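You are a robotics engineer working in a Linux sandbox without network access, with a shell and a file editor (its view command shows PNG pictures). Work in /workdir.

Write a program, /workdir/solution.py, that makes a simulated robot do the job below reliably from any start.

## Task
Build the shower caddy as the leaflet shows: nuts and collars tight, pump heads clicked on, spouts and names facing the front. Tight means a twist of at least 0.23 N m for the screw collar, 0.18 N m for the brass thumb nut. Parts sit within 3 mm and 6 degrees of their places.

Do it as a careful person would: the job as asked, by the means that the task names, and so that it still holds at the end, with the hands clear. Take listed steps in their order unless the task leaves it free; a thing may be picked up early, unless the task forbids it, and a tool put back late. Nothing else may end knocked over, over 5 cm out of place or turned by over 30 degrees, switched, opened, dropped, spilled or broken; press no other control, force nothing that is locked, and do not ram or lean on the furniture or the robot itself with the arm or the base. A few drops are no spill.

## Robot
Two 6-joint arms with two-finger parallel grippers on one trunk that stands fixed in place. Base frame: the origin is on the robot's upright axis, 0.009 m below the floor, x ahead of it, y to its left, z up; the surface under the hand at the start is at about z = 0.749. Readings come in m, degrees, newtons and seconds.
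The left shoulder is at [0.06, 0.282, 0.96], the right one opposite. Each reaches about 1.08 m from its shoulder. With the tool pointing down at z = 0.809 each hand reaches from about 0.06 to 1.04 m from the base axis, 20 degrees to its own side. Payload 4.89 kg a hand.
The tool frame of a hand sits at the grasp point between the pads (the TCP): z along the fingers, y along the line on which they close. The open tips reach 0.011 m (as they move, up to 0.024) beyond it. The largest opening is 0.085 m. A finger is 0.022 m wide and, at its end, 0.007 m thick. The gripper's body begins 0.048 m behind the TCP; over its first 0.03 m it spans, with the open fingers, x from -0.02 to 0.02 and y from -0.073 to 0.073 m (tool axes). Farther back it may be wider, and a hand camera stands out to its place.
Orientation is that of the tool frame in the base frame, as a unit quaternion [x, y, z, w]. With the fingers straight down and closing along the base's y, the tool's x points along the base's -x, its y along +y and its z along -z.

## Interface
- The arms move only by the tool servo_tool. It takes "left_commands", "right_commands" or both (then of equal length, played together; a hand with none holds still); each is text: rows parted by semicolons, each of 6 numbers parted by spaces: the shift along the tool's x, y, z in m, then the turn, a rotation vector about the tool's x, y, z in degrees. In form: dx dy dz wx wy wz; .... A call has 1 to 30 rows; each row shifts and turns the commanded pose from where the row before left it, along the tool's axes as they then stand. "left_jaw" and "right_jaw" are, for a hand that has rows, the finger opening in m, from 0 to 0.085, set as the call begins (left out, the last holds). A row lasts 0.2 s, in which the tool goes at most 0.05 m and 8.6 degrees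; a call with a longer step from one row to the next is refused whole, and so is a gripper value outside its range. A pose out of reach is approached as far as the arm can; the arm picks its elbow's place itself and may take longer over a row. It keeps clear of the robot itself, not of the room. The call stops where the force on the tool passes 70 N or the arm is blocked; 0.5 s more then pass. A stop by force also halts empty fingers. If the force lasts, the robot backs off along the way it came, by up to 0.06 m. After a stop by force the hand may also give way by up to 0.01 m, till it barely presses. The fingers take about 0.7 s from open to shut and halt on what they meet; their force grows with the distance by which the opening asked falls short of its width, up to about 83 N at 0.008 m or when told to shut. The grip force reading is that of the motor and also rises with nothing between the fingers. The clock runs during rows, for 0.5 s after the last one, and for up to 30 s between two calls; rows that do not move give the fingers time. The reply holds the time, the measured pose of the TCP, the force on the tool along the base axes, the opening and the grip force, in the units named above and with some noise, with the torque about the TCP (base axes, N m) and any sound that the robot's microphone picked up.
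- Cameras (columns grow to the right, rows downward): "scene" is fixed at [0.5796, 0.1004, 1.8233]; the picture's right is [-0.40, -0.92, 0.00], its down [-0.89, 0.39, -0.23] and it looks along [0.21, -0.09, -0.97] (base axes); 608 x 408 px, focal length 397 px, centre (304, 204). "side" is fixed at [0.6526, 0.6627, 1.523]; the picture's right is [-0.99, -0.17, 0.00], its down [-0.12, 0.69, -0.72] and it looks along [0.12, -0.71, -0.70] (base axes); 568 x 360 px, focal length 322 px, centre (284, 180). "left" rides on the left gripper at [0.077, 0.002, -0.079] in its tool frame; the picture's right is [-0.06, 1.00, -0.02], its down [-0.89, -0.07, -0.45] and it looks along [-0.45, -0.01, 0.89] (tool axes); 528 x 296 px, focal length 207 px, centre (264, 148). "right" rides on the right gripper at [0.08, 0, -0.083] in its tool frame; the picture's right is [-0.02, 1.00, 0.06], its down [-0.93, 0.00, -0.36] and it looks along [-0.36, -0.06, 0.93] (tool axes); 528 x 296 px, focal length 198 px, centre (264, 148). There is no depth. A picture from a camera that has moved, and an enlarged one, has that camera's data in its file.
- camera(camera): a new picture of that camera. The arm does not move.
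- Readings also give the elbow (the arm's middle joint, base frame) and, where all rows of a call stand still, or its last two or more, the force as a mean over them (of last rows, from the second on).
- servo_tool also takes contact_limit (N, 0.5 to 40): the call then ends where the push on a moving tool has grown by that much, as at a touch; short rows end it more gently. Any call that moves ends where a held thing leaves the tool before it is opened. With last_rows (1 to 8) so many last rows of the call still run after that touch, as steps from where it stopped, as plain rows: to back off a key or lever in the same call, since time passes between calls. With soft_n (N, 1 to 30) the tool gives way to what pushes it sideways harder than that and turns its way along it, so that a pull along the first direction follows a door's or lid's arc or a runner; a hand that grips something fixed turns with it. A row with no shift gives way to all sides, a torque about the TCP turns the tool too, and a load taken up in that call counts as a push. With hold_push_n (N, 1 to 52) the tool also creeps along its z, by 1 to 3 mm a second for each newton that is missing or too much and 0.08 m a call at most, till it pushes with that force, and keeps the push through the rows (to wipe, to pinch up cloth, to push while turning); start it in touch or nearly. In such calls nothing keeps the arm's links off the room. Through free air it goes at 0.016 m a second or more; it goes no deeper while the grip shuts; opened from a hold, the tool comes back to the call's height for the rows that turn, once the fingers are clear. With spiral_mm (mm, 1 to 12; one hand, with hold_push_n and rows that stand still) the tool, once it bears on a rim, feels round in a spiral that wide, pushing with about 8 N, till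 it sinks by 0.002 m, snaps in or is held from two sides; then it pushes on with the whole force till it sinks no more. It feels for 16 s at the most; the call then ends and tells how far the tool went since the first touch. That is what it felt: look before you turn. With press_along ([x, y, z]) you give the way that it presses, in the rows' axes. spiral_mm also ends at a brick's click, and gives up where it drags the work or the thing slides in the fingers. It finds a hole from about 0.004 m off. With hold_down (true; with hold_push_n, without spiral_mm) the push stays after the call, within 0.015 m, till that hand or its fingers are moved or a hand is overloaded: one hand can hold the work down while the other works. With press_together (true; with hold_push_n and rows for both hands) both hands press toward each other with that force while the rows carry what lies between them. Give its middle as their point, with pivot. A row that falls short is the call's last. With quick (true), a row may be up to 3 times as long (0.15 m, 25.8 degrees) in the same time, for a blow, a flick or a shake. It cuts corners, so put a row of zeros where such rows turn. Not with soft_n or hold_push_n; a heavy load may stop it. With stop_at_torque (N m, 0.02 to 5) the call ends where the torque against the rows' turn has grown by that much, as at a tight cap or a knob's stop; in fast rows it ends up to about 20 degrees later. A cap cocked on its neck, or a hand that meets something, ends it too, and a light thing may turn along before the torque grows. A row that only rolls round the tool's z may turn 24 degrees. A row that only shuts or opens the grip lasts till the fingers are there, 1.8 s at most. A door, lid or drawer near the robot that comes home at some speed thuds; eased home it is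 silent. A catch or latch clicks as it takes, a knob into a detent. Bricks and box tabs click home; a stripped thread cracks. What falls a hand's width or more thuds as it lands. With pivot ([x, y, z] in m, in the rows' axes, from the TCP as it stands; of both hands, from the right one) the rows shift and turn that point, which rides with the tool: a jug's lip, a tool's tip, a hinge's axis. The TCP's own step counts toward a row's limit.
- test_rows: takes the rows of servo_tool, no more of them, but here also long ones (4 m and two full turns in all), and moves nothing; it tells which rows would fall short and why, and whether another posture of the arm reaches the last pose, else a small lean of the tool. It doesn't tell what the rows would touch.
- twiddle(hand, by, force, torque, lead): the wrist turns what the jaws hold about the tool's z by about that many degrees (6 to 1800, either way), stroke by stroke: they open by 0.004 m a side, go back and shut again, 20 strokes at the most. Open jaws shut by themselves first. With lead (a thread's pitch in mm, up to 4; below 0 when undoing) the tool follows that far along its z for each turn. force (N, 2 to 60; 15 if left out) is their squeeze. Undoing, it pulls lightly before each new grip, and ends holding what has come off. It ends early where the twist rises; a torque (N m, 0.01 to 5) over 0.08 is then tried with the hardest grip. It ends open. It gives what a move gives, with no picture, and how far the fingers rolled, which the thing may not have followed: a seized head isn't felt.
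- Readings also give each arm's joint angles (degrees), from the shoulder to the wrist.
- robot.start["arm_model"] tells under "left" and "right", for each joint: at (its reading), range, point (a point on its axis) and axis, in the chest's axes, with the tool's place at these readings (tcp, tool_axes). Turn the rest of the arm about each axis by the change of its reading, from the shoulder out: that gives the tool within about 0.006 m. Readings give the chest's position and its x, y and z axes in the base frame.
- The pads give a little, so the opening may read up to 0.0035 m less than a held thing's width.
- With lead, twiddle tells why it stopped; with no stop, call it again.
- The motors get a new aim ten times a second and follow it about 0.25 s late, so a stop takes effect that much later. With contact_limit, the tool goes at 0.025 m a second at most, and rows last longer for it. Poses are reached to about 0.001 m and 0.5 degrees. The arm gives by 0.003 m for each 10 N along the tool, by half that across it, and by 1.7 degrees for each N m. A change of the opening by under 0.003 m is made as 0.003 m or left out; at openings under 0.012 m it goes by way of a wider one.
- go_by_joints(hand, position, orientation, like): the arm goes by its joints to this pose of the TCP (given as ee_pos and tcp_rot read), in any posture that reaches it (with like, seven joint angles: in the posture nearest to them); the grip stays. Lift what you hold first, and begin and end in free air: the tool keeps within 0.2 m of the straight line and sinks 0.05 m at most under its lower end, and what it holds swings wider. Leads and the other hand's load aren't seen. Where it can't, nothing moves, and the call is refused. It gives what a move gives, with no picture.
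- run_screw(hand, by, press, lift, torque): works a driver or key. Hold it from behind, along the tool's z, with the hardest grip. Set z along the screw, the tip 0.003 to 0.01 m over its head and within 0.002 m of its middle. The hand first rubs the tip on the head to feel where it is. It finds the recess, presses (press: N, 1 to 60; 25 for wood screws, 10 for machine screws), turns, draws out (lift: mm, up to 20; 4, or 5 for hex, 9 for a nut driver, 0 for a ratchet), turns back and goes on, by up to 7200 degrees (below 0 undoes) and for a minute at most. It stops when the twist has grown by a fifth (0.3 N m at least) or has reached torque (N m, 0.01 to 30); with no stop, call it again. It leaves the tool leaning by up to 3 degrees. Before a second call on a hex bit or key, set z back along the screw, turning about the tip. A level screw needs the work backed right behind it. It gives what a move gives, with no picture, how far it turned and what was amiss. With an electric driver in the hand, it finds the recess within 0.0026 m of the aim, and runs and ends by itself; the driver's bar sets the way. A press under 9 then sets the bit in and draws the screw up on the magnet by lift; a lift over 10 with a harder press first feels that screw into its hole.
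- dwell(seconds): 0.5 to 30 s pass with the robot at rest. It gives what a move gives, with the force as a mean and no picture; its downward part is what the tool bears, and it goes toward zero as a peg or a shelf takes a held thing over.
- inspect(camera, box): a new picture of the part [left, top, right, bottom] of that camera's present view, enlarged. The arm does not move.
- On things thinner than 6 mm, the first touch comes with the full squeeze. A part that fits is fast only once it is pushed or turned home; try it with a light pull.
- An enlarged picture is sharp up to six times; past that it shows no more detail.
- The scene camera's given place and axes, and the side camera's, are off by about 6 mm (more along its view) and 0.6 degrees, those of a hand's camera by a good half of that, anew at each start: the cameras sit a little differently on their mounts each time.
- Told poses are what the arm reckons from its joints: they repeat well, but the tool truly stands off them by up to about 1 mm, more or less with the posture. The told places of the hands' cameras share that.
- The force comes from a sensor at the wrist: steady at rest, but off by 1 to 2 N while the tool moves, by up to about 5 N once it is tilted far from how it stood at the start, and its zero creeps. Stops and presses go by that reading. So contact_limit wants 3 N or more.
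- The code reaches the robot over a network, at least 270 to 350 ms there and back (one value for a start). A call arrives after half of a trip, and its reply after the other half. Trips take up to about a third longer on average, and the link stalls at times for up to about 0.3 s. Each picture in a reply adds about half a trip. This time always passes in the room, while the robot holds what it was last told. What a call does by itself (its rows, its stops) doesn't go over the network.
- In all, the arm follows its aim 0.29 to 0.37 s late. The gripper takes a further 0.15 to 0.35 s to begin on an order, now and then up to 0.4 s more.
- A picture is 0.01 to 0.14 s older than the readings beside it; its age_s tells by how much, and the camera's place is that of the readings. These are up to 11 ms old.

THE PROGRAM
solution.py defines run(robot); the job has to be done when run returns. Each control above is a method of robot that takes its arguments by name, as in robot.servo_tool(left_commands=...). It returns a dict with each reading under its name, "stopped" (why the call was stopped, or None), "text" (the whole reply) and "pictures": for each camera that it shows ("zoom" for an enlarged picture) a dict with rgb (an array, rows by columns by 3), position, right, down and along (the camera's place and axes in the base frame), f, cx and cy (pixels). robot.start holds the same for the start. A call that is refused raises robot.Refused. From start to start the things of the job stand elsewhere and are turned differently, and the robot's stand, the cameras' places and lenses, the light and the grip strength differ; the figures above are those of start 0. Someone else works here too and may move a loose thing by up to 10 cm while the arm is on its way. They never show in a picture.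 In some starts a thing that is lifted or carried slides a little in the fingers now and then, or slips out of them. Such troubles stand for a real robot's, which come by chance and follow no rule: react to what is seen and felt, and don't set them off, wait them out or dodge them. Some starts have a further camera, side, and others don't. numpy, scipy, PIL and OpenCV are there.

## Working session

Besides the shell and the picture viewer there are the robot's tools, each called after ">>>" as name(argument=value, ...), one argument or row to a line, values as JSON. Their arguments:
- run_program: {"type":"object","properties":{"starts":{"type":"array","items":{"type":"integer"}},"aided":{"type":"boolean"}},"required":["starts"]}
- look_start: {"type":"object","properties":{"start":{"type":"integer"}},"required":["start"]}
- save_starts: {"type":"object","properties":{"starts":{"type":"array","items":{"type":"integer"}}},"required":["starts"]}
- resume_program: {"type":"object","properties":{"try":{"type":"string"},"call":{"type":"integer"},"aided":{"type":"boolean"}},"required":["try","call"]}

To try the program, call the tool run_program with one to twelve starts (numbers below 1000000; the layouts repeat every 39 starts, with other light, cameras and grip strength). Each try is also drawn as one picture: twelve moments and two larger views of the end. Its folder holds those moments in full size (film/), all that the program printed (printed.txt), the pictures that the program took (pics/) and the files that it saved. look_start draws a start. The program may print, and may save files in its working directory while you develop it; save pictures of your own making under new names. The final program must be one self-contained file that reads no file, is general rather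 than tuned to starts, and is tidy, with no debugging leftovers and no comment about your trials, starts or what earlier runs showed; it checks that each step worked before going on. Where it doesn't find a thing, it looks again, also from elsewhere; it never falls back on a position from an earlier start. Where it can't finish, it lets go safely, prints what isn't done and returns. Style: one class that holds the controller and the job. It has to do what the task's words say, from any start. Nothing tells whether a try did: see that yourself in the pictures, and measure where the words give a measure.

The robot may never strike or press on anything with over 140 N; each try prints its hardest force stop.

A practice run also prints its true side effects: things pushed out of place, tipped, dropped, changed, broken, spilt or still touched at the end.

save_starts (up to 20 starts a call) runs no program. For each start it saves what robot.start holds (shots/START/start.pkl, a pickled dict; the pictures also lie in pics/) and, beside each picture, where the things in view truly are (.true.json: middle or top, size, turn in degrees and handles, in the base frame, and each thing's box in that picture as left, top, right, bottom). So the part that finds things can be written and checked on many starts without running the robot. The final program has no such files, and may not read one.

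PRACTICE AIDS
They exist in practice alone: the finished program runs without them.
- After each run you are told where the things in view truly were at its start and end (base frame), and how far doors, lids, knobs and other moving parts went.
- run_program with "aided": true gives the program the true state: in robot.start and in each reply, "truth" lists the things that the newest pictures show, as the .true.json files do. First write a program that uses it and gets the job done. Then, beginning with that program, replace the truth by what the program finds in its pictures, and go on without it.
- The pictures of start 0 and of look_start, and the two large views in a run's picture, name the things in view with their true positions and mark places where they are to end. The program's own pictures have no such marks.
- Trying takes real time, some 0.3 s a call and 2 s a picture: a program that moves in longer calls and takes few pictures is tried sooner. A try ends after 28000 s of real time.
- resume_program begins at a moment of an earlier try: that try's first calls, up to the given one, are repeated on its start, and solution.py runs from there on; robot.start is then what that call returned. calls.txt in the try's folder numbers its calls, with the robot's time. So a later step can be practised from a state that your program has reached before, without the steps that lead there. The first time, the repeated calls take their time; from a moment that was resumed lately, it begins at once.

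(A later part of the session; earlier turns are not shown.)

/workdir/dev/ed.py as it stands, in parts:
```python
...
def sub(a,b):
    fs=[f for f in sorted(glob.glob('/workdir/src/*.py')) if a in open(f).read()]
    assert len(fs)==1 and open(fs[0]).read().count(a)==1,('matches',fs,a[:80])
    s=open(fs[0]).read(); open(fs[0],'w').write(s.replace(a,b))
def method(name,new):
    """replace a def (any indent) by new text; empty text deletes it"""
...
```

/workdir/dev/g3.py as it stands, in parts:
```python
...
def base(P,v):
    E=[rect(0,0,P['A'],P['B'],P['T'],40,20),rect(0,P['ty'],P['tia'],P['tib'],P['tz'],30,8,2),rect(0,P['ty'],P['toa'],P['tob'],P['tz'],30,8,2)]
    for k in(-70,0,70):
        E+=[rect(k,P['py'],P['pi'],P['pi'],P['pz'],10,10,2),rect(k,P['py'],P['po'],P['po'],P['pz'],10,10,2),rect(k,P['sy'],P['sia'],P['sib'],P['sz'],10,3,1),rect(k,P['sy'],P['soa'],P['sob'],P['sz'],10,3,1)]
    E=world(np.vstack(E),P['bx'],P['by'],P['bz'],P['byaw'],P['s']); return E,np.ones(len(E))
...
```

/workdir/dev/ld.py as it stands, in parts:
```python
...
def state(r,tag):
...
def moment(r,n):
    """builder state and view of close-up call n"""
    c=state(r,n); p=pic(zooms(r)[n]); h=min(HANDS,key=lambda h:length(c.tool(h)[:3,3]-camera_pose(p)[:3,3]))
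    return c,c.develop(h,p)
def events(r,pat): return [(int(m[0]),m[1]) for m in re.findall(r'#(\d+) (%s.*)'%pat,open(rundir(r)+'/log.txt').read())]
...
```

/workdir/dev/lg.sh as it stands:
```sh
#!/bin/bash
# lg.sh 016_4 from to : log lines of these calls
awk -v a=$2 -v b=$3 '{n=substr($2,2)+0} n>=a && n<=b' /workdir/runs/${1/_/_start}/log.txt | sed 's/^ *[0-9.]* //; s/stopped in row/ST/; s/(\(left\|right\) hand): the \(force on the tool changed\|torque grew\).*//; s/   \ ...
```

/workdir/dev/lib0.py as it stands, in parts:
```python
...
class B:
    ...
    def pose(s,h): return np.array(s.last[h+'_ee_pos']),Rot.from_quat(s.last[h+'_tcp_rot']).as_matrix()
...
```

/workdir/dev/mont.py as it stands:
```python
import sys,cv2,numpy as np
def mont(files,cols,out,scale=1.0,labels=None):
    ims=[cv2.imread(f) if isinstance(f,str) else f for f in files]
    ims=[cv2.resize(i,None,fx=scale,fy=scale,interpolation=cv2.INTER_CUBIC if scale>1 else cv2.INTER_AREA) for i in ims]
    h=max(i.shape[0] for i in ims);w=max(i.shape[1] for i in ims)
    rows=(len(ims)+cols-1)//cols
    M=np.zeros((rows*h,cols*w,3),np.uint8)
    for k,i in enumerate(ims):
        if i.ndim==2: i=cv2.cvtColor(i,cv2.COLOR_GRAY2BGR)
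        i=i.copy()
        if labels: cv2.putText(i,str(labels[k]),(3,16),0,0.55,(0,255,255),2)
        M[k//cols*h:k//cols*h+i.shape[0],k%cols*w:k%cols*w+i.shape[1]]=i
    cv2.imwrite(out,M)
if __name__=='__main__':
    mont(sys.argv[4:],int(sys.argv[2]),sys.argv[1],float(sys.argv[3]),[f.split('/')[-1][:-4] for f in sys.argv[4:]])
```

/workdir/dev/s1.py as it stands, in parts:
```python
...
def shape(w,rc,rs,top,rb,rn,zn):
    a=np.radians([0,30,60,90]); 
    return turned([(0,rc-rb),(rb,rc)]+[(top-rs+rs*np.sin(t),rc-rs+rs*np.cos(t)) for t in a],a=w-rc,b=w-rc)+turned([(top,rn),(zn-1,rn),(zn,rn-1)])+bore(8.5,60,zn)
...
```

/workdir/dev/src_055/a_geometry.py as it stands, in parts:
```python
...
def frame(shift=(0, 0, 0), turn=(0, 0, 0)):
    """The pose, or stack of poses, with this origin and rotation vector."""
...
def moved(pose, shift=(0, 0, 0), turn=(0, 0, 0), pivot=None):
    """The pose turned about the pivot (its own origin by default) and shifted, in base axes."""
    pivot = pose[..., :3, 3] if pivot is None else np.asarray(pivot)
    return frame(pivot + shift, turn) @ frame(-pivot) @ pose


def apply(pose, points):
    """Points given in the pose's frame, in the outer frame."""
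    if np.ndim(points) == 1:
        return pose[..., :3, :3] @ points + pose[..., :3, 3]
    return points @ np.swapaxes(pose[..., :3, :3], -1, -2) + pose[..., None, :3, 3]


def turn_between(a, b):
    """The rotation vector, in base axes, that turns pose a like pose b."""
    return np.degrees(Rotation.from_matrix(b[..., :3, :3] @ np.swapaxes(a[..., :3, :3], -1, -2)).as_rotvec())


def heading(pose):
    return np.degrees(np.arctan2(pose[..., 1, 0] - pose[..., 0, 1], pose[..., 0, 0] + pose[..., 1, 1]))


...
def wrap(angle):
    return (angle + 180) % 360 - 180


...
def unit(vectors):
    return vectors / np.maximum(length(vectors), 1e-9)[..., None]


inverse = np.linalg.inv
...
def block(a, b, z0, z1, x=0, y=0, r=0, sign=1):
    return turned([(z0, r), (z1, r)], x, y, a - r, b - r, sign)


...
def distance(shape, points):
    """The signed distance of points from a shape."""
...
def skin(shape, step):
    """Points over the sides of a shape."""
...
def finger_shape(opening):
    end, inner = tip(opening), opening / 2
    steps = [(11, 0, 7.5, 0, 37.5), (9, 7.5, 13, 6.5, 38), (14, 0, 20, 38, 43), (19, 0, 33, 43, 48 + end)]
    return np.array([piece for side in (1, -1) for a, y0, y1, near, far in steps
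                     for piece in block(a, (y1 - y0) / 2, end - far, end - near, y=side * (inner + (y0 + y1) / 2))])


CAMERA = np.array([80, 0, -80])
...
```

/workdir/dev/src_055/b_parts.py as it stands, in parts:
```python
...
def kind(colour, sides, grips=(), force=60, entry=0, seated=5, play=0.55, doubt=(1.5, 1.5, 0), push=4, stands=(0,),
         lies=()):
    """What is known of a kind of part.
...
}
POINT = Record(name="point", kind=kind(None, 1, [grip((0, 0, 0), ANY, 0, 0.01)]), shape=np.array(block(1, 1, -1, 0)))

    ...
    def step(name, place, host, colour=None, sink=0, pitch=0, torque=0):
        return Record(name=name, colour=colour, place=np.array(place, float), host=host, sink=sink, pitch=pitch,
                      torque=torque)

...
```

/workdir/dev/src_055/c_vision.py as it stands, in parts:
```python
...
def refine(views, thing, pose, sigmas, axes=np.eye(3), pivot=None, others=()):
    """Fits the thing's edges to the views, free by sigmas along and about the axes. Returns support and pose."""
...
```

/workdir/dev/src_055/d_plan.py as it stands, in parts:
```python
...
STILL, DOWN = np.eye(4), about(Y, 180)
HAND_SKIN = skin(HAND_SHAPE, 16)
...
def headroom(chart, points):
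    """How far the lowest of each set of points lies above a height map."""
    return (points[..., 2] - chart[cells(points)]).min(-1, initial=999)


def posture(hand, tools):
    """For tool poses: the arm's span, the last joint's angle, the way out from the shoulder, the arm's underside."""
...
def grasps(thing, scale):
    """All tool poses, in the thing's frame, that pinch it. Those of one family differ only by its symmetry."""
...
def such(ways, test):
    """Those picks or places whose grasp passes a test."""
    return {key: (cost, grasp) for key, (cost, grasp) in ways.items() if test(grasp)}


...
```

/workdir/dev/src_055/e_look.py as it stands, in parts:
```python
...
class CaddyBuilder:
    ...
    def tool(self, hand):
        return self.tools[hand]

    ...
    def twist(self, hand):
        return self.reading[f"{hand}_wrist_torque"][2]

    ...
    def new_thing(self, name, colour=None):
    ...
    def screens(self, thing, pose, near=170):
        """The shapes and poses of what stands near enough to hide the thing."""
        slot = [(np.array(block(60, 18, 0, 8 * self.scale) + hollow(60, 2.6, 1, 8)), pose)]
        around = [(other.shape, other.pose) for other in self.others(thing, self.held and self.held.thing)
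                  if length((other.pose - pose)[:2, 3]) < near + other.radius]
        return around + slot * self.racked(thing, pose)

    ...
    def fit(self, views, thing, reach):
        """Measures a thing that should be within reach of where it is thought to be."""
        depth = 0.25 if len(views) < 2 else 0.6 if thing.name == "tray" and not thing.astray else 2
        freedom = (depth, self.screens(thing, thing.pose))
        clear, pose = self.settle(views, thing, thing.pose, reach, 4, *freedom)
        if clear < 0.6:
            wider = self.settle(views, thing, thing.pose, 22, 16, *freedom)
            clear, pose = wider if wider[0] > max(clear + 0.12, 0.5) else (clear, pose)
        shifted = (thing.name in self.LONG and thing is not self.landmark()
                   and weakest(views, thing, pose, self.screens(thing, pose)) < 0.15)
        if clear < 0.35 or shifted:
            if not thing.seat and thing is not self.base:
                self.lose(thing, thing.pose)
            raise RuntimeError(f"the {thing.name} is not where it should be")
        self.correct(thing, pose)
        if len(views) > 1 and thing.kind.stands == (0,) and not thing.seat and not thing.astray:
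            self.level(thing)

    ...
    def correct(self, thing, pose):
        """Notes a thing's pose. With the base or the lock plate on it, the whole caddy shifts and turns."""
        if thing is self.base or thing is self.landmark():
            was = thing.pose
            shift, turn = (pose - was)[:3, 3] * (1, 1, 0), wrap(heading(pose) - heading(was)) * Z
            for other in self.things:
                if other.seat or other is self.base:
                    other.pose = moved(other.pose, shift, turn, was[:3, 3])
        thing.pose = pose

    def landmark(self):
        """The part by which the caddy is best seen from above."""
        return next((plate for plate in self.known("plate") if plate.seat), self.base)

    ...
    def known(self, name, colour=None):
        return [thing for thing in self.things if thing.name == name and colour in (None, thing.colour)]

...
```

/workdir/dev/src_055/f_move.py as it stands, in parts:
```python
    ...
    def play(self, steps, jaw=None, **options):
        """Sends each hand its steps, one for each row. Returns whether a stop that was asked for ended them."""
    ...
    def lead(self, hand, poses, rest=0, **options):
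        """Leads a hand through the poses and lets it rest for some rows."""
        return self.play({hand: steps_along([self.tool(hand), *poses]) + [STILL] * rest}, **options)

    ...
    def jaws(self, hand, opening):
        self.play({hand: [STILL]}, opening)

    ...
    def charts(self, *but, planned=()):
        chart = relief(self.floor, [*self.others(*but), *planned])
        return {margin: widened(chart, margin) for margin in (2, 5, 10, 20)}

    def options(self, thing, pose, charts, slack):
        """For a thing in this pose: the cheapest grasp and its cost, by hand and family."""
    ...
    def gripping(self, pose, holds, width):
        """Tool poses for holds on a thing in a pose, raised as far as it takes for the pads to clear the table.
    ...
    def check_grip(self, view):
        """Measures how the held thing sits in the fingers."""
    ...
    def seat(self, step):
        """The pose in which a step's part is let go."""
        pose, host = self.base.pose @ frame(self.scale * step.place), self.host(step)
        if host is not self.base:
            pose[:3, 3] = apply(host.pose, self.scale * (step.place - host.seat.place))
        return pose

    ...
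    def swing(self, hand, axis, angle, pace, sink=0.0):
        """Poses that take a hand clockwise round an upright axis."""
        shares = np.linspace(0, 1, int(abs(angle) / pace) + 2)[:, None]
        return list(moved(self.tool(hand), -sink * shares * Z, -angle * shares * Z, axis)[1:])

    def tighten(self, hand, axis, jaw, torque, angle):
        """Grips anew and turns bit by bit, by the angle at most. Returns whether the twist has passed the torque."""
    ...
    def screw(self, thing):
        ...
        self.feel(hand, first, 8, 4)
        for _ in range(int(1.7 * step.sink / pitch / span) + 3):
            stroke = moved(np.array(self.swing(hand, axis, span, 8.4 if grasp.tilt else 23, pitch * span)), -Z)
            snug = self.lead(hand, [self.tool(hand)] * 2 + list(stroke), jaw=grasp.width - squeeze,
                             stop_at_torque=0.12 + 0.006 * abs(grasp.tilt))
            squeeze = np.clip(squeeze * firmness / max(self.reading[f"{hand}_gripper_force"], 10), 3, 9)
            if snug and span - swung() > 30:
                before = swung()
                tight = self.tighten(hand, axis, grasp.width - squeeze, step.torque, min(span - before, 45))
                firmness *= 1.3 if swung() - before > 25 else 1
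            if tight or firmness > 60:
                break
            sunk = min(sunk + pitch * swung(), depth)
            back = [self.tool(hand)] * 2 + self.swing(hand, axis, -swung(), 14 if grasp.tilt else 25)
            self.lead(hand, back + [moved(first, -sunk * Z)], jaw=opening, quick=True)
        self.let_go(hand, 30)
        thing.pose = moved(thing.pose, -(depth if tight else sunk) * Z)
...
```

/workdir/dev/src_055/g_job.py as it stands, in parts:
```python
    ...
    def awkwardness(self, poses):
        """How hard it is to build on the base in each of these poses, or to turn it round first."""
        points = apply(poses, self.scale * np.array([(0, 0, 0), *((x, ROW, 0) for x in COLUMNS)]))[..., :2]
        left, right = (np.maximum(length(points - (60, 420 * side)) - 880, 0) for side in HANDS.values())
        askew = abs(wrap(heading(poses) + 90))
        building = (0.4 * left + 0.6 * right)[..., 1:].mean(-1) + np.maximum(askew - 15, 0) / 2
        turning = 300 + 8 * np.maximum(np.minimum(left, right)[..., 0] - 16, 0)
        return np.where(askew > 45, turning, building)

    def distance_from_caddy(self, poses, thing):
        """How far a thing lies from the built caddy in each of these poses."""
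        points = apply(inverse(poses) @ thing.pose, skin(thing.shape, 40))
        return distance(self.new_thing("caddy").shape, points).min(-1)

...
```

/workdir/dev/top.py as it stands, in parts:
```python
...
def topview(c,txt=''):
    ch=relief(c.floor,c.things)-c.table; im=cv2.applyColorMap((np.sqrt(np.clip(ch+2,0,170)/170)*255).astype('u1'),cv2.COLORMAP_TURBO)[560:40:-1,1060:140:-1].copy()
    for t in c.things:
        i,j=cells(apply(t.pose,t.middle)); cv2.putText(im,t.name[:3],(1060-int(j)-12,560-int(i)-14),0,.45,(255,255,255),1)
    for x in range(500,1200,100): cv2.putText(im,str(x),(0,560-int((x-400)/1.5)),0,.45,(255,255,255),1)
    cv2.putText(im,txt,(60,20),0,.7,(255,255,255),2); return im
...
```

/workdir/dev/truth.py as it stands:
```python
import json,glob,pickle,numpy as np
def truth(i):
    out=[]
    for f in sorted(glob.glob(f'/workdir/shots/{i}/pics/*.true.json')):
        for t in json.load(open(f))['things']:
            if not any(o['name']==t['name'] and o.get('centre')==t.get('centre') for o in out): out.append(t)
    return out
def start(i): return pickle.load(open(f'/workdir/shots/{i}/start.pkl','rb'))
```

View /workdir/view/a.png

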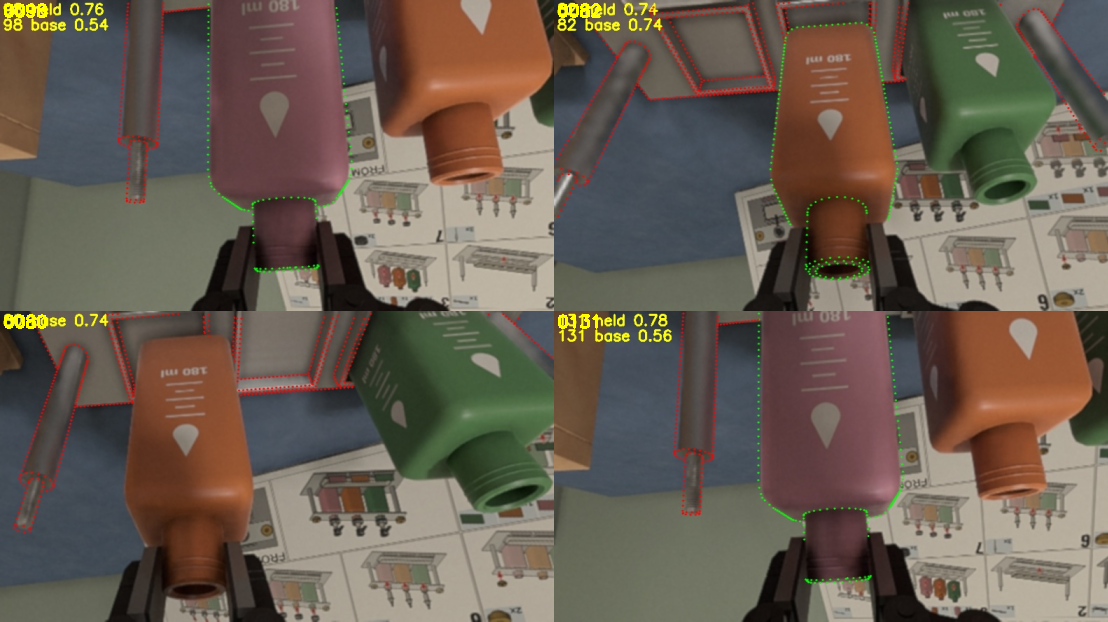

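```bash
cd /workdir/dev; cat ld.py | head -60; ./lg.sh 055_231 0 800 170 | grep -E "BASE|LOOK|FOLLOW|name|STOP" | tail -22; ls ../runs/055_start231/ov | grep -E "pre|look"
```

```text
import os; os.environ['OMP_NUM_THREADS']=os.environ['OPENBLAS_NUM_THREADS']='1'
import json,glob,sys,re,pickle,time
sys.path.insert(0,'/workdir/dev')
_src=''.join(open(f).read() for f in sorted(glob.glob('/workdir/src/*.py'))); open('/tmp/all.py','w').write(_src); exec(compile(_src,'/tmp/all.py','exec')); cv2.setNumThreads(0)
from truth import truth,start
from mont import mont
np.set_printoptions(precision=2,suppress=True,linewidth=170)
def pic(f):
    j=json.load(open(f[:-3]+'json')); j['rgb']=cv2.imread(f)[...,::-1].copy(); return j
def stitched(fs):
    p=[pic(f) for f in fs]; a=[q['rgb'] for q in p]
    return dict(p[0],rgb=np.vstack([np.hstack(a[:2]),np.hstack(a[2:])]))
def toolpose(r,h): return frame(1000*np.array(r[h+'_ee_pos']),Rotation.from_quat(r[h+'_tcp_rot']).as_rotvec(degrees=True))
def mount(i,h): s=start(i); return inverse(toolpose(s,h))@camera_pose(s['pictures'][h])
def survey_pics(i):
    fs=sorted(glob.glob(f'/workdir/runs/012_start{i}/pics/*zoom.png'))
    return [(c,stitched(fs[4*k:4*k+4])) for k,c in enumerate(['left','right']*3+['scene'])]
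def show(v,sets,k=1.,gam=.42):
    im=cv2.resize((255*v.light[...,::-1]**gam).clip(0,255).astype('u1'),None,fx=k,fy=k,interpolation=cv2.INTER_CUBIC)
    for P,c in zip(sets,itertools.cycle([(0,0,255),(0,255,0),(255,0,255),(0,255,255)])):
        for u in project(v,P):
            if abs(u).max()<3000: cv2.circle(im,tuple(np.round(((u+.5)*k-.5)*16).astype(int)),10,c,-1,cv2.LINE_AA,4)
    return im
def rundir(r): return '/workdir/runs/'+r.replace('_','_start',1)
def zooms(r):
    d=rundir(r); ns=[int(l.split()[0]) for l in open(d+'/calls.txt') if 'inspect' in l]
    return dict(zip(ns,sorted(glob.glob(d+'/pics/*zoom.png'),key=lambda f:int(f.split('/')[-1].split('_')[0]))))
def state(r,tag):
    c=CaddyBuilder(Record(start=start(int(r.split('_')[1])%39))); d=rundir(r); c.floor=pickle.load(open(d+'/ov/first.pkl','rb'))['floor']
    vars(c).update(pickle.load(open(d+'/ov/%s.pkl'%('%04d'%tag if isinstance(tag,int) else tag),'rb')))
    if not isinstance(c.lost,list): c.lost=[] if c.lost is None else [Record(name='',spot=c.lost)]
    for t in c.things: vars(t).update({k:v for k,v in vars(c.new_thing(t.name,t.colour)).items() if k not in ('pose','seat','checked','fast','astray') or not hasattr(t,k)})
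    if not isinstance(c.cast['scene'],Record):
        f=d+'/ov/cast.pkl'
        if not os.path.exists(f): c.cast={}; first_views(r,c); pickle.dump((c.cast,c.wood),open(f,'wb'))
        c.cast,c.wood=pickle.load(open(f,'rb'))
    return c
def moment(r,n):
    """builder state and view of close-up call n"""
    c=state(r,n); p=pic(zooms(r)[n]); h=min(HANDS,key=lambda h:length(c.tool(h)[:3,3]-camera_pose(p)[:3,3]))
    return c,c.develop(h,p)
def events(r,pat): return [(int(m[0]),m[1]) for m in re.findall(r'#(\d+) (%s.*)'%pat,open(rundir(r)+'/log.txt').read())]
def over(v,items,k=1.5,txt=''):
    im=show(v,[apply(P,seen_edges(v,t.shape,P,v.blockers+o,5)[:,:3]) for t,P,o in items],k); cv2.putText(im,txt,(4,20),0,.7,(0,255,255),2); return im
def first_views(r,c):
    fs=list(zooms(r).values())[:28]; ps=[(cam,stitched(fs[4*k:4*k+4])) for k,cam in enumerate(['left','right']*3+['scene'])]
    return [c.develop(*p) for p in ps[-1:]+ps[:-1]]
def review_views(r,n):
    """state before the review that began after call n, and its survey"""
    c=state(r,'pre%04d'%n); z=zooms(r); fs=[z[k] for k in sorted(z) if k>n][:28]
    for h in HANDS: c.reading[h+'_finger_gap']=.085
    ps=[(cam,stitched(fs[4*k:4*k+4])) for k,cam in enumerate(['left','right']*3+['scene'])]
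    return c,[c.develop(*p) for p in ps[-1:]+ps[:-1]]
def crop(v,point,half,items=(),out=330,txt=''):
    u=project(v,np.array(point,float)); h=half/pixel_size(v,np.array(point,float)); k=out/2/h
    M=np.array([[k,0,out/2-k*u[0]],[0,k,out/2-k*u[1]]]); im=cv2.warpAffine((255*v.light[...,::-1]**.45).clip(0,255).astype('u1'),M,(out,out),flags=cv2.INTER_CUBIC)
    for (t,P),col in zip(items,itertools.cycle([(0,0,255),(0,200,0),(255,0,255)])):
        for q in project(v,apply(P,seen_edges(v,t.shape,P,v.blockers,4/k*1.2)[:,:3]))@M[:,:2].T+M[:,2]: cv2.circle(im,tuple(np.round(q*16).astype(int)),8,col,-1,cv2.LINE_AA,4)
    cv2.putText(im,txt,(4,16),0,.5,(0,255,255),1); return im
#100 LOOK s=0.9625 z=736.8 missing []
#320 FOLLOW [-0.8 0.3 0. ] [-0. -0. -0.1]
#403 FOLLOW [-0.5 -0. 0. ] [-0. 0. -0.4]
#496 FOLLOW [0.8 -1.2 0. ] [-0. -0. 0.3]
#500 LOOK s=0.9625 z=737.3 missing []
#549 FOLLOW [-1.2 1. 0. ] [0. 0. -0.3]
#596 FOLLOW [0.1 0.4 0. ] [0. -0. 0.]
#641 FOLLOW [0.3 -0.2 0. ] [0. 0. -0.]
#698 STOP [663.2 -0. 737.1] h-90.0 t0.0
#739 == STEP name green [-70. -58.1 6. ] real 3283 cpu 236
#743 fit name green 0.80 [701.3 -275.3 742.4] h70.8 t0.0 moved [0.5 0.5 -0.6] [-0. 0. -0.2] [743, 741]
#743 HOVER name green [701.3 -275.3 742.4] h-109.2 t0.0 right tilt -15 closing 180 180 at [0. 0. 21.2] cost 12
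#747 fit name green 0.75 [700.9 -275.3 743. ] h-109.4 t0.1 moved [-0.5 0.1 0.6] [-0. 0. -0.1] [747, 745]
#754 grip name 0.69 foot [-0.9 0.2 0.3] [0.1 -0.2 0.6]
#761 fit name green 0.75 [808.5 -77.2 743.1] h-69.4 t0.1 moved [-0.3 -0.1 0.3] [-0. 0. 0.1] [759, 761]
#761 == STEP name orange [0. -58.1 6. ] real 3340 cpu 241
#765 fit name orange 0.83 [728.3 -194.6 743.2] h70.4 t0.0 moved [0.1 0.4 0.4] [-0. 0. -0.4] [765, 763]
#765 !!! stopover RuntimeError('no hand can bring the name to its seat')
#799 FOLLOW [-0.4 -0.9 0. ] [0. 0. -0.5]
#799 LOOK s=0.9625 z=737.1 missing []
#799 == STEP name orange [0. -58.1 6. ] real 3400 cpu 253
#799 !!! stopover RuntimeError('no hand can bring the name to its seat')
look0100.pkl
look0500.pkl
look0799.pkl
look0831.pkl
look0863.pkl
look0895.pkl
look0927.pkl
pre0064.pkl
pre0464.pkl
pre0767.pkl
pre0799.pkl
pre0831.pkl
pre0863.pkl
pre0895.pkl
```

```bash
cd /workdir/dev; ./lg.sh 055_231 0 100 170 | grep -E "BASE|LOOK|FOLLOW|STOP"; cat > t52.py <<'E'
from ld import *
c=state('055_231','pre0799')
for st in c.steps[-2:]:
    t=c.known('name',st.colour)[0]
    pl=c.options(t,c.seat(st),c.charts(t),c.RELEASE)
    print(st.colour,c.seat(st)[:3,3])
    for k,(cost,g) in pl.items(): print('  ',k[0],g.hold.width,g.hold.point,g.closing,g.tilt,'%.0f'%cost,unit(apply(g.pose,CAMERA)))
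E
python3 t52.py | head -60; python3 top.py ../runs/055_start231/ov/first.pkl; grep -n "CAMERA\|HAND_SHAPE =" -A1 ../src/a_geometry.py | head; grep -n "RELEASE\b.*=\|PARK =\|MOVABLE =\|TRIES" ../src/e_look.py
```

```text
#32 LOOK s=0.9625 z=737.0 missing []
#32 BASE [885.6 -4.7 737. ] h91.9 t0.0 -> ('[884. -120. 737.] h-69.0 t0.0', [], [('right', np.int64(-10))], np.float64(43.34615034094975))
#48 FOLLOW [0.5 0.1 -0. ] [-0. -0. -0.2]
#48 BASE [884.5 -119.9 737. ] h-69.2 t0.0 -> None
#96 FOLLOW [-0. -0.2 0.1] [0. -0. 0.1]
#100 LOOK s=0.9625 z=736.8 missing []
orange [ 831.79 -140.71  742.89]
pink [ 854.86 -204.01  742.95]
206:CAMERA = np.array([80, 0, -80])
207:HAND_SHAPE = np.array(block(20, 71, -100, -48) + block(38, 38, -300, -72, r=38) + block(14, 20, -120, -83, x=-43)
208-                      + block(14, 14, -112, -81, x=82) + block(18, 7, -125, -100, x=55))
8:    APPROACH, RELEASE = 14, 8
9:    TRIES = 6
11:    MOVABLE = ("tray", "bottle", "nut", "collar", "head")
13:    PARK = ((420, 600, 1100), 0, 0)
```

View /workdir/view/a.png

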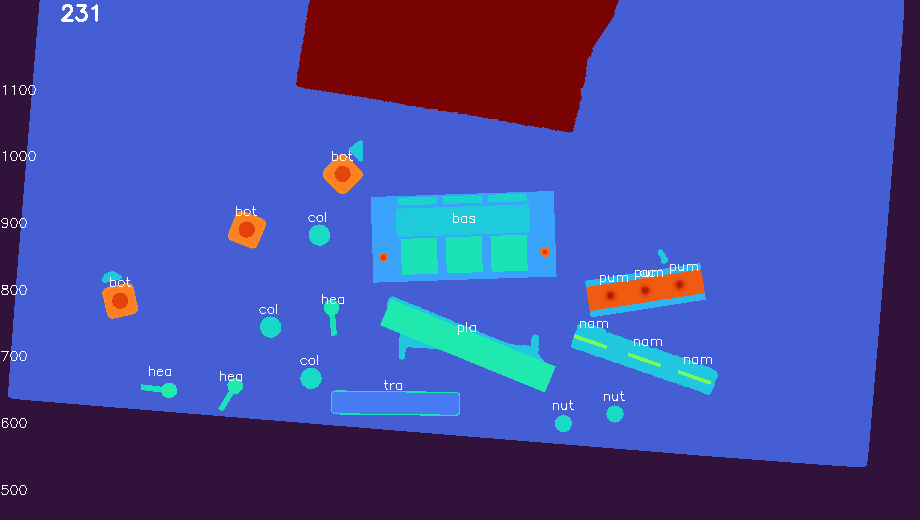

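```bash
cd /workdir/dev; cat top.py; cat sim.py; ls ../runs/055_start231/film
```

```text
# top view of relief maps: top.py file.pkl...
from sim import *
def topview(c,txt=''):
    ch=relief(c.floor,c.things)-c.table; im=cv2.applyColorMap((np.sqrt(np.clip(ch+2,0,170)/170)*255).astype('u1'),cv2.COLORMAP_TURBO)[560:40:-1,1060:140:-1].copy()
    for t in c.things:
        i,j=cells(apply(t.pose,t.middle)); cv2.putText(im,t.name[:3],(1060-int(j)-12,560-int(i)-14),0,.45,(255,255,255),1)
    for x in range(500,1200,100): cv2.putText(im,str(x),(0,560-int((x-400)/1.5)),0,.45,(255,255,255),1)
    cv2.putText(im,txt,(60,20),0,.7,(255,255,255),2); return im
if __name__=='__main__': mont([topview(load(f),re.findall(r'\d+',f)[-1]) for f in sys.argv[1:]],min(2,len(sys.argv)-1),'../view/a.png',1)
# kinematic dry run of the planner on a saved first look
from ld import *
import multiprocessing as mp
class Fake:
    class Refused(Exception): pass
    def __init__(s,c): s.c=c; s.t=0; s.out=[]
    def servo_tool(s,**k):
        c=s.c; r=dict(c.reading,stopped=None,text='heard: snap')
        for h in HANDS:
            if h+'_commands' not in k: continue
            rows=np.array([[float(x) for x in a.split()] for a in k[h+'_commands'].split(';')]); T=c.tool(h); q=3 if k.get('quick') else 1
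            for a in rows:
                assert length(a[:3])<=.05*q and length(a[3:])<=max(8.6*q,24*(length(a[3:5])<1e-3)),(a,k.keys())
                T=T@frame(1000*a[:3],a[3:]); p=posture(h,T)
                if p.span>816 or abs(p.spin)>174: s.out.append('[span %.0f spin %.0f]'%(p.span,p.spin))
            r[h+'_ee_pos']=T[:3,3]/1000; r[h+'_tcp_rot']=Rotation.from_matrix(T[:3,:3]).as_quat()
            if h+'_jaw' in k: r[h+'_finger_gap']=k[h+'_jaw'] or .013
        s.t+=.85+.2*len(rows); return r
def load(f):
    c=CaddyBuilder(Record(start=start(0))); d=pickle.load(open(f,'rb'))
    for k in ('scale','table','floor','things','base'): setattr(c,k,d[k])
    for t in c.things: vars(t).update(vars(c.new_thing(t.name,t.colour)),pose=t.pose)
    return c
def stub(c,o):
    import ld; ld.refine=lambda v,t,p,*a,**k:(1,p); rng=np.random.default_rng(int(c.table*100))
    c.find_caddy=c.fit=c.check_grip=c.confirm=c.watch=lambda *a,**k:None
    c.close_up=lambda h,*a:Record(blockers=[],tool=c.tool(h),pose=c.tool(h)@c.mount[h],f=200,centre=np.array([264,148]),size=np.array([528,296]))
    def rn(t):
        t.checked=True
        if rng.random()<.5: t.pose=t.pose@about(Z,180); return True
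    c.read_name=rn; tk=c.take
    def take(t,p):
        j=c.jaws; c.jaws=lambda h,w:j(h,p.pick.width); tk(t,p); c.jaws=j; c.strength=7; o.append('%s:%s%d(%.0f)'%(t.name[:3],p.hand[0],p.pick.tilt,p.cost))
    c.take=take
    def screw(t):
        h,g,arc=c.stroke_plan(t); o.append('~%s%d/%d'%(h[0],g.tilt,10*len(arc)-10)); c.fasten(t)
    c.screw=screw
def dry(f):
    c=load(f); R=c.robot=Fake(c); o=R.out; t0=time.process_time(); c.station_both(*c.PARK); stub(c,o)
    b=lambda:'(%.0f,%.0f,%.0f)'%(*c.base.pose[:2,3],heading(c.base.pose))
    hl=c.haul; c.haul=lambda g,p,l:(hl(g,p,l),o.append('HAUL%s^%.0f%s'%([int(q.pick.tilt) for q in p],l,b())))
    o.append(b())
    try: c.bring_base()
    except RuntimeError as e: o.append('!!'+str(e))
    o.append(b()); pickle.dump({k:getattr(c,k) for k in ('scale','table','floor','things','base')},open('/tmp/b%s.pkl'%re.findall(r'\d+',f)[-1],'wb'))
    while c.left_to_do():
        try: c.install()
        except (RuntimeError,ValueError) as e: o.append('!!'+str(e)[:40]); k=c.left_to_do()[0]; c.steps=[x for x in c.steps if x is not k]
    return '%s t%.0f cpu%.0f '%(re.findall(r'\d+',f)[-1],R.t,time.process_time()-t0)+' '.join(o)
if __name__=='__main__':
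    for r in mp.Pool(2).imap(dry,sys.argv[1:]): print(r,flush=True)
00_0s.png
01_70s.png
02_135s.png
03_232s.png
04_333s.png
05_467s.png
06_720s.png
07_994s.png
08_1227s.png
09_1436s.png
10_1770s.png
11_2002s.png
```

```bash
cd /workdir/dev; cat > t52.py <<'E'
from ld import *
c=state('055_231','pre0799')
print([(t.name,np.round(apply(inverse(c.base.pose),t.pose[:3,3])/c.scale,1).tolist(),round(wrap(heading(t.pose)-heading(c.base.pose)))) for t in c.things if t.name in('head','tray')])
for st in c.steps[-3:]:
    t=c.known('name',st.colour)[0]; ch=c.charts(t); c.options(t,c.seat(st),ch,8)
    for g in c.grasps['name']:
        if g.hold is not t.kind.grips[1]: continue
        T=c.gripping(c.seat(st),g.pose[None],g.width)
        for h in ['right']:
            lo=posture(h,T); hi=posture(h,moved(T,40*Z))
            if abs(lo.spin)>90 or not -40<=g.tilt<=0: continue
            print(st.colour,h,g.closing,g.tilt,'span %.0f spin %.0f'%(max(lo.span,hi.span)[0],lo.spin[0]),'fing',headroom(ch[2],apply(T,skin(finger_shape(g.width+8),6))),'hand',headroom(ch[10],apply(T,HAND_SKIN)),'arm',headroom(ch[10],lo.underside))
E
python3 t52.py; sed -n '/^def finger_shape/,/^CAMERA/p' ../src/a_geometry.py; sed -n '/^def tip/,/^def /p' ../src/a_geometry.py
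```

```text
[('head', [-70.1, 29.1, 156.2], 0), ('head', [70.1, 28.5, 155.2], 0), ('head', [-0.1, 28.5, 155.2], 0), ('tray', [0.8, -24.3, 6.8], 0)]
green right 180 -40 span 575 spin -5 fing [13.71] hand [39.1] arm [116.58]
green right 180 -35 span 586 spin -5 fing [13.8] hand [50.41] arm [126.93]
green right 180 -30 span 601 spin -5 fing [13.82] hand [61.45] arm [146.55]
green right 180 -25 span 618 spin -5 fing [12.29] hand [72.14] arm [164.54]
green right 180 -20 span 636 spin -5 fing [10.68] hand [77.33] arm [180.47]
green right 180 -15 span 655 spin -5 fing [9.35] hand [76.85] arm [193.03]
green right 180 -10 span 674 spin -5 fing [15.33] hand [75.52] arm [186.5]
green right 180 -5 span 697 spin -5 fing [14.72] hand [-31.56] arm [195.29]
green right 180 0 span 720 spin -5 fing [14.09] hand [-37.09] arm [132.36]
orange right 180 -40 span 571 spin -9 fing [-52.3] hand [-34.16] arm [106.69]
orange right 180 -35 span 582 spin -10 fing [-42.68] hand [-29.87] arm [105.2]
orange right 180 -30 span 597 spin -10 fing [-39.62] hand [-25.96] arm [124.77]
orange right 180 -25 span 614 spin -10 fing [-29.46] hand [-22.48] arm [142.67]
orange right 180 -20 span 633 spin -10 fing [-19.1] hand [-19.45] arm [157.49]
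orange right 180 -15 span 652 spin -10 fing [2.14] hand [-16.89] arm [170.96]
orange right 180 -10 span 671 spin -10 fing [2.89] hand [-14.81] arm [202.33]
orange right 180 -5 span 694 spin -10 fing [2.05] hand [-30.63] arm [189.33]
orange right 180 0 span 718 spin -10 fing [1.14] hand [-47.16] arm [132.41]
pink right 180 -40 span 573 spin -14 fing [-52.3] hand [-34.16] arm [107.8]
pink right 180 -35 span 585 spin -14 fing [-42.68] hand [-29.86] arm [128.66]
pink right 180 -30 span 600 spin -15 fing [-39.61] hand [-25.96] arm [148.14]
pink right 180 -25 span 617 spin -15 fing [-29.46] hand [-22.48] arm [165.89]
pink right 180 -20 span 636 spin -15 fing [-19.1] hand [-19.44] arm [180.54]
pink right 180 -15 span 655 spin -15 fing [9.42] hand [-16.88] arm [174.4]
pink right 180 -10 span 674 spin -15 fing [15.33] hand [-14.81] arm [187.14]
pink right 180 -5 span 697 spin -15 fing [14.72] hand [-30.64] arm [195.64]
pink right 180 0 span 721 spin -14 fing [14.09] hand [-36.17] arm [132.47]
def finger_shape(opening):
    end, inner = tip(opening), opening / 2
    steps = [(11, 0, 7.5, 0, 37.5), (9, 7.5, 13, 6.5, 38), (14, 0, 20, 38, 43), (19, 0, 33, 43, 48 + end)]
    return np.array([piece for side in (1, -1) for a, y0, y1, near, far in steps
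                     for piece in block(a, (y1 - y0) / 2, end - far, end - near, y=side * (inner + (y0 + y1) / 2))])


CAMERA = np.array([80, 0, -80])
def tip(opening):
    """How far the fingertips reach beyond the TCP at this opening."""
    return np.sqrt(57 ** 2 - (opening / 2 - 5.5) ** 2) - 32.4


def finger_shape(opening):
```

```bash
cd /workdir/dev; cat > t53.py <<'E'
from top import *
c=state('055_231','pre0799')
for t in c.things: print(t.name,t.colour,t.pose[:3,3],'%.0f'%heading(t.pose),'%.2f'%t.pose[2,2],bool(t.seat),t.astray) if not t.seat or t.name=='tray' else 0
a=topview(c)[100:460,250:800]; b=cv2.imread('../runs/055_start231/film/11_2002s.png'); print(b.shape)
cv2.imwrite('../view/a.png',np.hstack([a,cv2.resize(b[20:200+60,150:450+30],(495,360))]))
E
python3 t53.py
```

```text
base light [ 884.33 -121.56  737.11] -70 1.00 False False
rack wood [ 805.4  -277.39  737.61] 99 1.00 False False
name orange [ 728.27 -194.64  743.22] 70 1.00 False False
name pink [ 674.63 -351.38  743.01] 70 1.00 False False
tray light [ 862.62 -130.33  743.61] -70 1.00 True False
(400, 640, 3)
```

View /workdir/view/a.png

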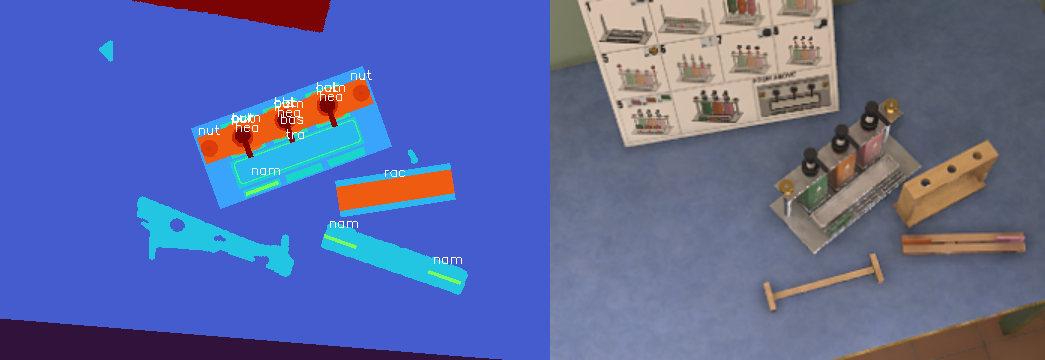

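```bash
cd /workdir/dev; cat > t54.py <<'E'
# host fits in line_up: big moves
import re,glob,numpy as np
out=[]
for f in sorted(glob.glob('../runs/0[3-5]*_start*/log.txt')):
    if f.split('/')[2][:3] not in ('033','035','038','047','050','054','055'): continue
    L=[l for l in open(f) if '   . ' not in l]
    for i,l in enumerate(L):
        m=re.search(r'#(\d+) fit (base|plate) light (\S+) .* moved \[(.*?)\] \[(.*?)\] \[(.*)\]',l)
        if m and ' grip ' in L[i-1]:
            d=np.array(m[4].split(),float); t=np.array(m[5].split(),float)
            tilt=[re.search(r'tilt (\S+)',x)[1] for x in L[:i] if 'HOVER' in x][-1]
            n=0
            for x in L[i+1:]:
                if 'feel' not in x: break
                n+=1
            out.append((f.split('/')[2].replace('start',''),m[1],L[i-1].split()[3],m[2],float(m[3]),np.hypot(*d[:2]).round(1),t[2],m[6].count(',')+1,tilt,n))
print(len(out),'single',sum(o[7]==1 for o in out))
for o in out:
    if (o[5]>2.5 or abs(o[6])>1) and o[0]!='055_233' or o[7]==1 and o[0]!='055_233' and o[9]>2: print(*o)
E
python3 t54.py
cat > t55.py <<'E'
from ld import *
for r,n in [('055_233',98),('055_233',243)]:
    n=min(k for k,_ in events(r,'grip') if k>=n)
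    c,v=moment(r,n); c.check_grip(v); v.blockers.append((c.held.thing.shape,v.tool@c.held.offset)); b=c.base; sc=c.screens(b,b.pose)
    for sg in [(3,3,.25,.1,.1,3),(1.5,1.5,.25,.1,.1,.7),(.7,.7,.25,.1,.1,.3)]:
        cl,p=refine([v],b,b.pose,sg,others=sc); print(r,n,sg,'%.2f'%cl,(p-b.pose)[:3,3],turn_between(b.pose,p),'seat',apply(p-b.pose,c.scale*np.array([70,28,6.])))
E
python3 t55.py
```

```text
570 single 71
033_37 649 name base 0.68 3.1 0.2 2 -15 8
033_37 791 name base 0.76 2.2 1.6 2 -40 20
033_37 851 name base 0.63 1.2 -1.1 2 30 1
047_201 167 plate base 0.6 4.1 -2.1 2 30 22
047_201 204 plate base 0.47 9.1 -2.4 2 30 12
050_214 96 bottle base 0.72 0.5 0.2 1 -30 20
050_214 129 bottle base 0.72 0.3 -0.1 1 -30 20
050_214 162 bottle base 0.71 0.6 -0.2 1 -30 21
050_216 142 tray base 0.57 5.2 -1.4 2 0 20
050_216 177 tray base 0.63 4.8 -3.2 2 0 13
050_216 372 bottle base 0.62 5.4 -0.4 2 0 20
054_220 284 nut plate 0.67 3.2 -0.0 2 -15 1
055_227 312 nut plate 0.68 3.2 -0.1 2 0 2
055_233 98 (3, 3, 0.25, 0.1, 0.1, 3) 0.54 [-0.2  -0.43 -0.12] [ 0.04  0.01 -0.05] seat [-0.26 -0.45 -0.18]
055_233 98 (1.5, 1.5, 0.25, 0.1, 0.1, 0.7) 0.55 [-0.16 -0.39 -0.12] [ 0.04  0.01 -0.07] seat [-0.25 -0.42 -0.18]
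055_233 98 (0.7, 0.7, 0.25, 0.1, 0.1, 0.3) 0.57 [-0.16 -0.29 -0.12] [ 0.05  0.01 -0.08] seat [-0.27 -0.32 -0.19]
055_233 245 (3, 3, 0.25, 0.1, 0.1, 3) 0.63 [-0.26 -0.51 -0.04] [0.03 0.02 0.07] seat [-0.15 -0.49 -0.09]
055_233 245 (1.5, 1.5, 0.25, 0.1, 0.1, 0.7) 0.63 [-0.09 -0.48 -0.03] [ 0.03  0.02 -0.01] seat [-0.09 -0.48 -0.08]
055_233 245 (0.7, 0.7, 0.25, 0.1, 0.1, 0.3) 0.63 [-0.04 -0.37 -0.01] [ 0.03  0.01 -0.05] seat [-0.1  -0.39 -0.05]
```

```bash
cd /workdir/dev; cat ed.py; cat > p48.py <<'E'
from ed import *
method('tighten','''    def tighten(self, hand, axis, jaw, step, angle):
        """Grips anew and turns bit by bit, by the angle at most. Returns whether the step's torque has been passed."""
        self.play({hand: [STILL] * 3}, self.gap(hand) + self.RELEASE)
        slack, twists, tight = self.twist(hand), [0.0], False
        self.jaws(hand, jaw)
        # Bearing down on a collar keeps the light caddy from turning along.
        bearing = 3.5 * Z * (step.name == "collar")
        self.lead(hand, [moved(self.tool(hand), -bearing)])
        for count in range(int(angle / 3)):
            self.lead(hand, self.swing(hand, axis, 3, 2))
            twists.append(self.twist(hand) - slack)
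            tight = min(twists[-2:]) > step.torque + 0.07 or (twists[-1] > step.torque + 0.22 and twists[-2] > 0.1)
            if tight or count > 3 and max(twists) < 0.05:
                break
        self.lead(hand, [moved(self.tool(hand), bearing)])
        return tight
''')
sub('grasp.width - squeeze, step.torque, min(','grasp.width - squeeze, step, min(')
sub('''        shifted = (thing.name in self.LONG and''','''        if thing is self.base or thing is self.landmark():
            # A view that shows little of the caddy fits many poses; the one that is known comes first.
            known = refine(views, thing, thing.pose, (1.5, 1.5, depth, 0.1, 0.1, 0.7), others=freedom[1])
            clear, pose = known if known[0] > clear - 0.05 else (clear, pose)
        shifted = (thing.name in self.LONG and''')
sub('''        building = (0.4 * left + 0.6 * right)[..., 1:].mean(-1) + np.maximum(askew - 15, 0) / 2
''','''        building = (0.4 * left + 0.6 * right)[..., 1:].mean(-1) + np.maximum(askew - 15, 0) / 2
        for rack in self.known("rack"):
            gap = distance(APRON, apply(inverse(poses) @ rack.pose, skin(rack.shape[:1], 20))).min(-1)
            building += np.clip(-8 * gap, 0, 130)
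''')
sub('''POINT = Record(name="point"''','''APRON = np.array(block(160, 70, 0, 300, y=-60) + block(110, 100, 0, 300, y=-100))  # the hand's room at the names
POINT = Record(name="point"''')
E
python3 p48.py; cat mk.sh; ls ../runs/055_start228/ov/*.pkl | awk -F/ '{print $NF}' | grep -E "^04[34]"; ./lg.sh 055_228 440 449 120
```

```text
import glob
def sub(a,b):
    fs=[f for f in sorted(glob.glob('/workdir/src/*.py')) if a in open(f).read()]
    assert len(fs)==1 and open(fs[0]).read().count(a)==1,('matches',fs,a[:80])
    s=open(fs[0]).read(); open(fs[0],'w').write(s.replace(a,b))
def method(name,new):
    """replace a def (any indent) by new text; empty text deletes it"""
    import re
    hits=[]
    for f in sorted(glob.glob('/workdir/src/*.py')):
        s=open(f).read()
        for m in re.finditer(r'^( {0,4})def %s\(.*\n(?:\n*\1 .*\n)*'%name,s,re.M): hits.append((f,s,m))
    assert len(hits)==1,(name,len(hits))
    f,s,m=hits[0]; new=new.strip('\n')
    open(f,'w').write(s[:m.start()]+new+'\n'+s[m.end():] if new else s[:m.start()].rstrip('\n')+'\n'+s[m.end():])
#!/bin/bash
# dev build: solution.py = src + harness (+ optional extra line)
cd /workdir; cat src/*.py dev/harness.py > solution.py; echo "$1" >> solution.py; python3 -m py_compile solution.py
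0431.pkl
0433.pkl
0438.pkl
0440.pkl
0445.pkl
0447.pkl
0449.pkl
#440 grip collar 0.76 foot [-0.3 0.1 -0.2] [0. -0.6 -0. ]
#440 fit pump light 0.72 [744.1 244.2 760.2] h-91.0 t0.1 moved [-0.5 -0.2 1.1] [-0. -0. 0.1] [440, 438]
#441 l 1 [744.4 243.7 920.8] F [-0.2 -0.3 0.7] T 0.04 -0.02 0.04 gap 29.6 62 e79 s2
#442 l 21 conta=4 [743.5 244.2 880.3] F [1.5 -0.7 0.7] T 0.12 0.0 0.02 gap 29.6 61 e82 s2
#442 feel False [-0.5 -0.1 -0.3]
#442 SEEK True [-0.5 -0.1 -1.3] [0.1 -0. 0. ]
#443 l 1 left_=0.0386 [743.5 244.2 880.4] F [0.5 -0.6 0.5] T 0.11 0.08 0.02 gap 38.8 0 e82 s2
#444 l 3 [743.5 244.3 920.4] F [0.7 0.2 0.7] T -0.02 0.09 0.01 gap 38.8 0 e79 s2
#446 l 4 [744.3 304.2 921. ] F [0.1 -0.4 0.1] T 0.06 0.03 0.03 gap 38.8 0 e82 s-3
#447 fit collar dark 0.71 [743.4 244.2 854.4] h-91.3 t0.1 moved [-0.6 -0.1 -1.5] [0. -0. -0.] [445, 447]
#447 SCREW left tilt 0 arc 300
#448 l 25 left_=0.0376 [729. 207.1 948.7] F [0.3 0.2 0.2] T -0.02 0.06 0.03 gap 38.8 0 e78 s165
```

```bash
cd /workdir/dev; ./mk.sh 'def run(robot):
    c = resumed(robot,"055_228",447); c.steps = c.steps[:13]; CaddyBuilder.first_look = CaddyBuilder.bring_base = lambda s: None; c.build()'
cat > t56.py <<'E'
from ld import *
c=state('055_231','pre0799'); c.floor[:]=c.table; rng=np.random.default_rng(0); rack=c.known('rack')[0]
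c.things=[t for t in c.things if t.name!='name']; t=c.new_thing('name','pink'); R=[]
while len(R)<90:
    rack.pose=c.base.pose@frame((rng.uniform(-300,300),rng.uniform(-260,0),0),rng.uniform(-40,40)*Z)
    gap=distance(APRON,apply(inverse(c.base.pose)@rack.pose,skin(rack.shape[:1],20))).min()
    if not -35<gap<25 or c.distance_from_caddy(c.base.pose,rack)<15: continue
    n=[]
    for st in c.steps[-3::2]:
        p=c.options(t,c.seat(st),c.charts(t),8); p=such(p,lambda g:g.hold.width==52 and abs(unit(apply(g.pose,CAMERA))[1])>.38); n.append(len(p))
    R.append((round(gap),min(n)))
print(' '.join('%d:%d'%r for r in sorted(R)))
E
python3 t56.py
```

```text
-34:0 -32:0 -32:0 -32:8 -31:0 -30:0 -28:0 -27:0 -26:0 -25:0 -23:0 -22:0 -19:10 -17:1 -17:2 -17:3 -17:3 -16:1 -16:6 -15:0 -15:6 -14:6 -13:6 -13:11 -13:14 -12:3 -12:10 -11:6 -10:13 -9:4 -9:7 -9:23 -8:23 -8:23 -7:8 -7:12 -6:16 -4:6 -4:23 -3:13 -2:12 -2:16 -2:23 -2:23 -2:23 -1:23 2:23 2:23 2:23 3:16 3:23 3:23 4:7 4:23 5:14 6:23 6:23 7:8 7:23 8:20 8:23 9:8 9:13 9:23 10:23 11:10 11:23 11:23 12:12 12:14 12:23 13:23 14:23 14:23 15:14 15:23 17:18 18:22 18:23 19:23 19:23 19:23 20:23 21:23 21:23 22:23 23:23 24:16 24:23 25:20
```

>>> resume_program(
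  try="055_start228",
  call=447,
)

```text
start 228: the program ran to its end; ended at 1287 s after 245 calls; force stops 0; side effects: none; picture: runs/056_start228/film.png
truly, at the start (base frame, m): caddy base middle [0.952, -0.009, 0.795], turned -97.0 degrees; green caddy bottle middle [1.053, 0.269, 0.792], turned -64.0 degrees; dip tube pump middle [0.908, -0.232, 0.81], turned -132.0 degrees; green name plate middle [0.83, -0.296, 0.753], turned 100.0 degrees; orange caddy bottle middle [0.704, 0.432, 0.792], turned 135.0 degrees; dip tube pump middle [0.918, -0.283, 0.81], turned 129.0 degrees; orange name plate middle [0.84, -0.356, 0.753], turned -81.0 degrees; pink caddy bottle middle [0.96, 0.291, 0.792], turned 86.0 degrees; dip tube pump middle [0.928, -0.334, 0.81], turned -66.0 degrees; pink name plate middle [0.815, -0.202, 0.753], turned -81.0 degrees; lock plate middle [0.831, 0.013, 0.749], turned -87.0 degrees; white drip tray middle [0.741, -0.067, 0.743], turned -79.0 degrees; screw collar middle [0.731, 0.172, 0.741], turned -42.0 degrees; pump head middle [0.864, 0.395, 0.743], turned -164.0 degrees; screw collar middle [0.86, 0.293, 0.741], turned -98.0 degrees; pump head middle [0.928, 0.187, 0.743], turned -98.0 degrees
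truly, at the end (base frame, m): caddy base middle [0.69, 0.296, 0.794], turned 160.0 degrees; green caddy bottle middle [0.743, 0.249, 0.798], turned 160.0 degrees; dip tube pump middle [0.743, 0.248, 0.824], turned 144.0 degrees; green name plate middle [0.83, -0.296, 0.753], turned 100.0 degrees; orange caddy bottle middle [0.68, 0.272, 0.797], turned -20.0 degrees; dip tube pump middle [0.679, 0.273, 0.823], turned 54.0 degrees; orange name plate middle [0.84, -0.356, 0.753], turned -81.0 degrees; pink caddy bottle middle [0.618, 0.294, 0.796], turned -20.0 degrees; dip tube pump middle [0.617, 0.294, 0.822], turned -125.0 degrees; pink name plate middle [0.815, -0.202, 0.753], turned -81.0 degrees; lock plate middle [0.681, 0.272, 0.835], turned 160.0 degrees; white drip tray middle [0.699, 0.318, 0.748], turned 160.0 degrees; screw collar middle [0.742, 0.249, 0.855], turned 27.0 degrees; pump head middle [0.864, 0.395, 0.743], turned -164.0 degrees; screw collar middle [0.86, 0.293, 0.741], turned -98.0 degrees; pump head middle [0.928, 0.187, 0.743], turned -98.0 degrees
Mishap: the caddy is not to be seen
Mishap: the caddy is not to be seen
Mishap: the caddy is not to be seen
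Mishap: the caddy is not to be seen
Mishap: the caddy is not to be seen
Mishap: the caddy is not to be seen
Not done: collar, collar, collar
```

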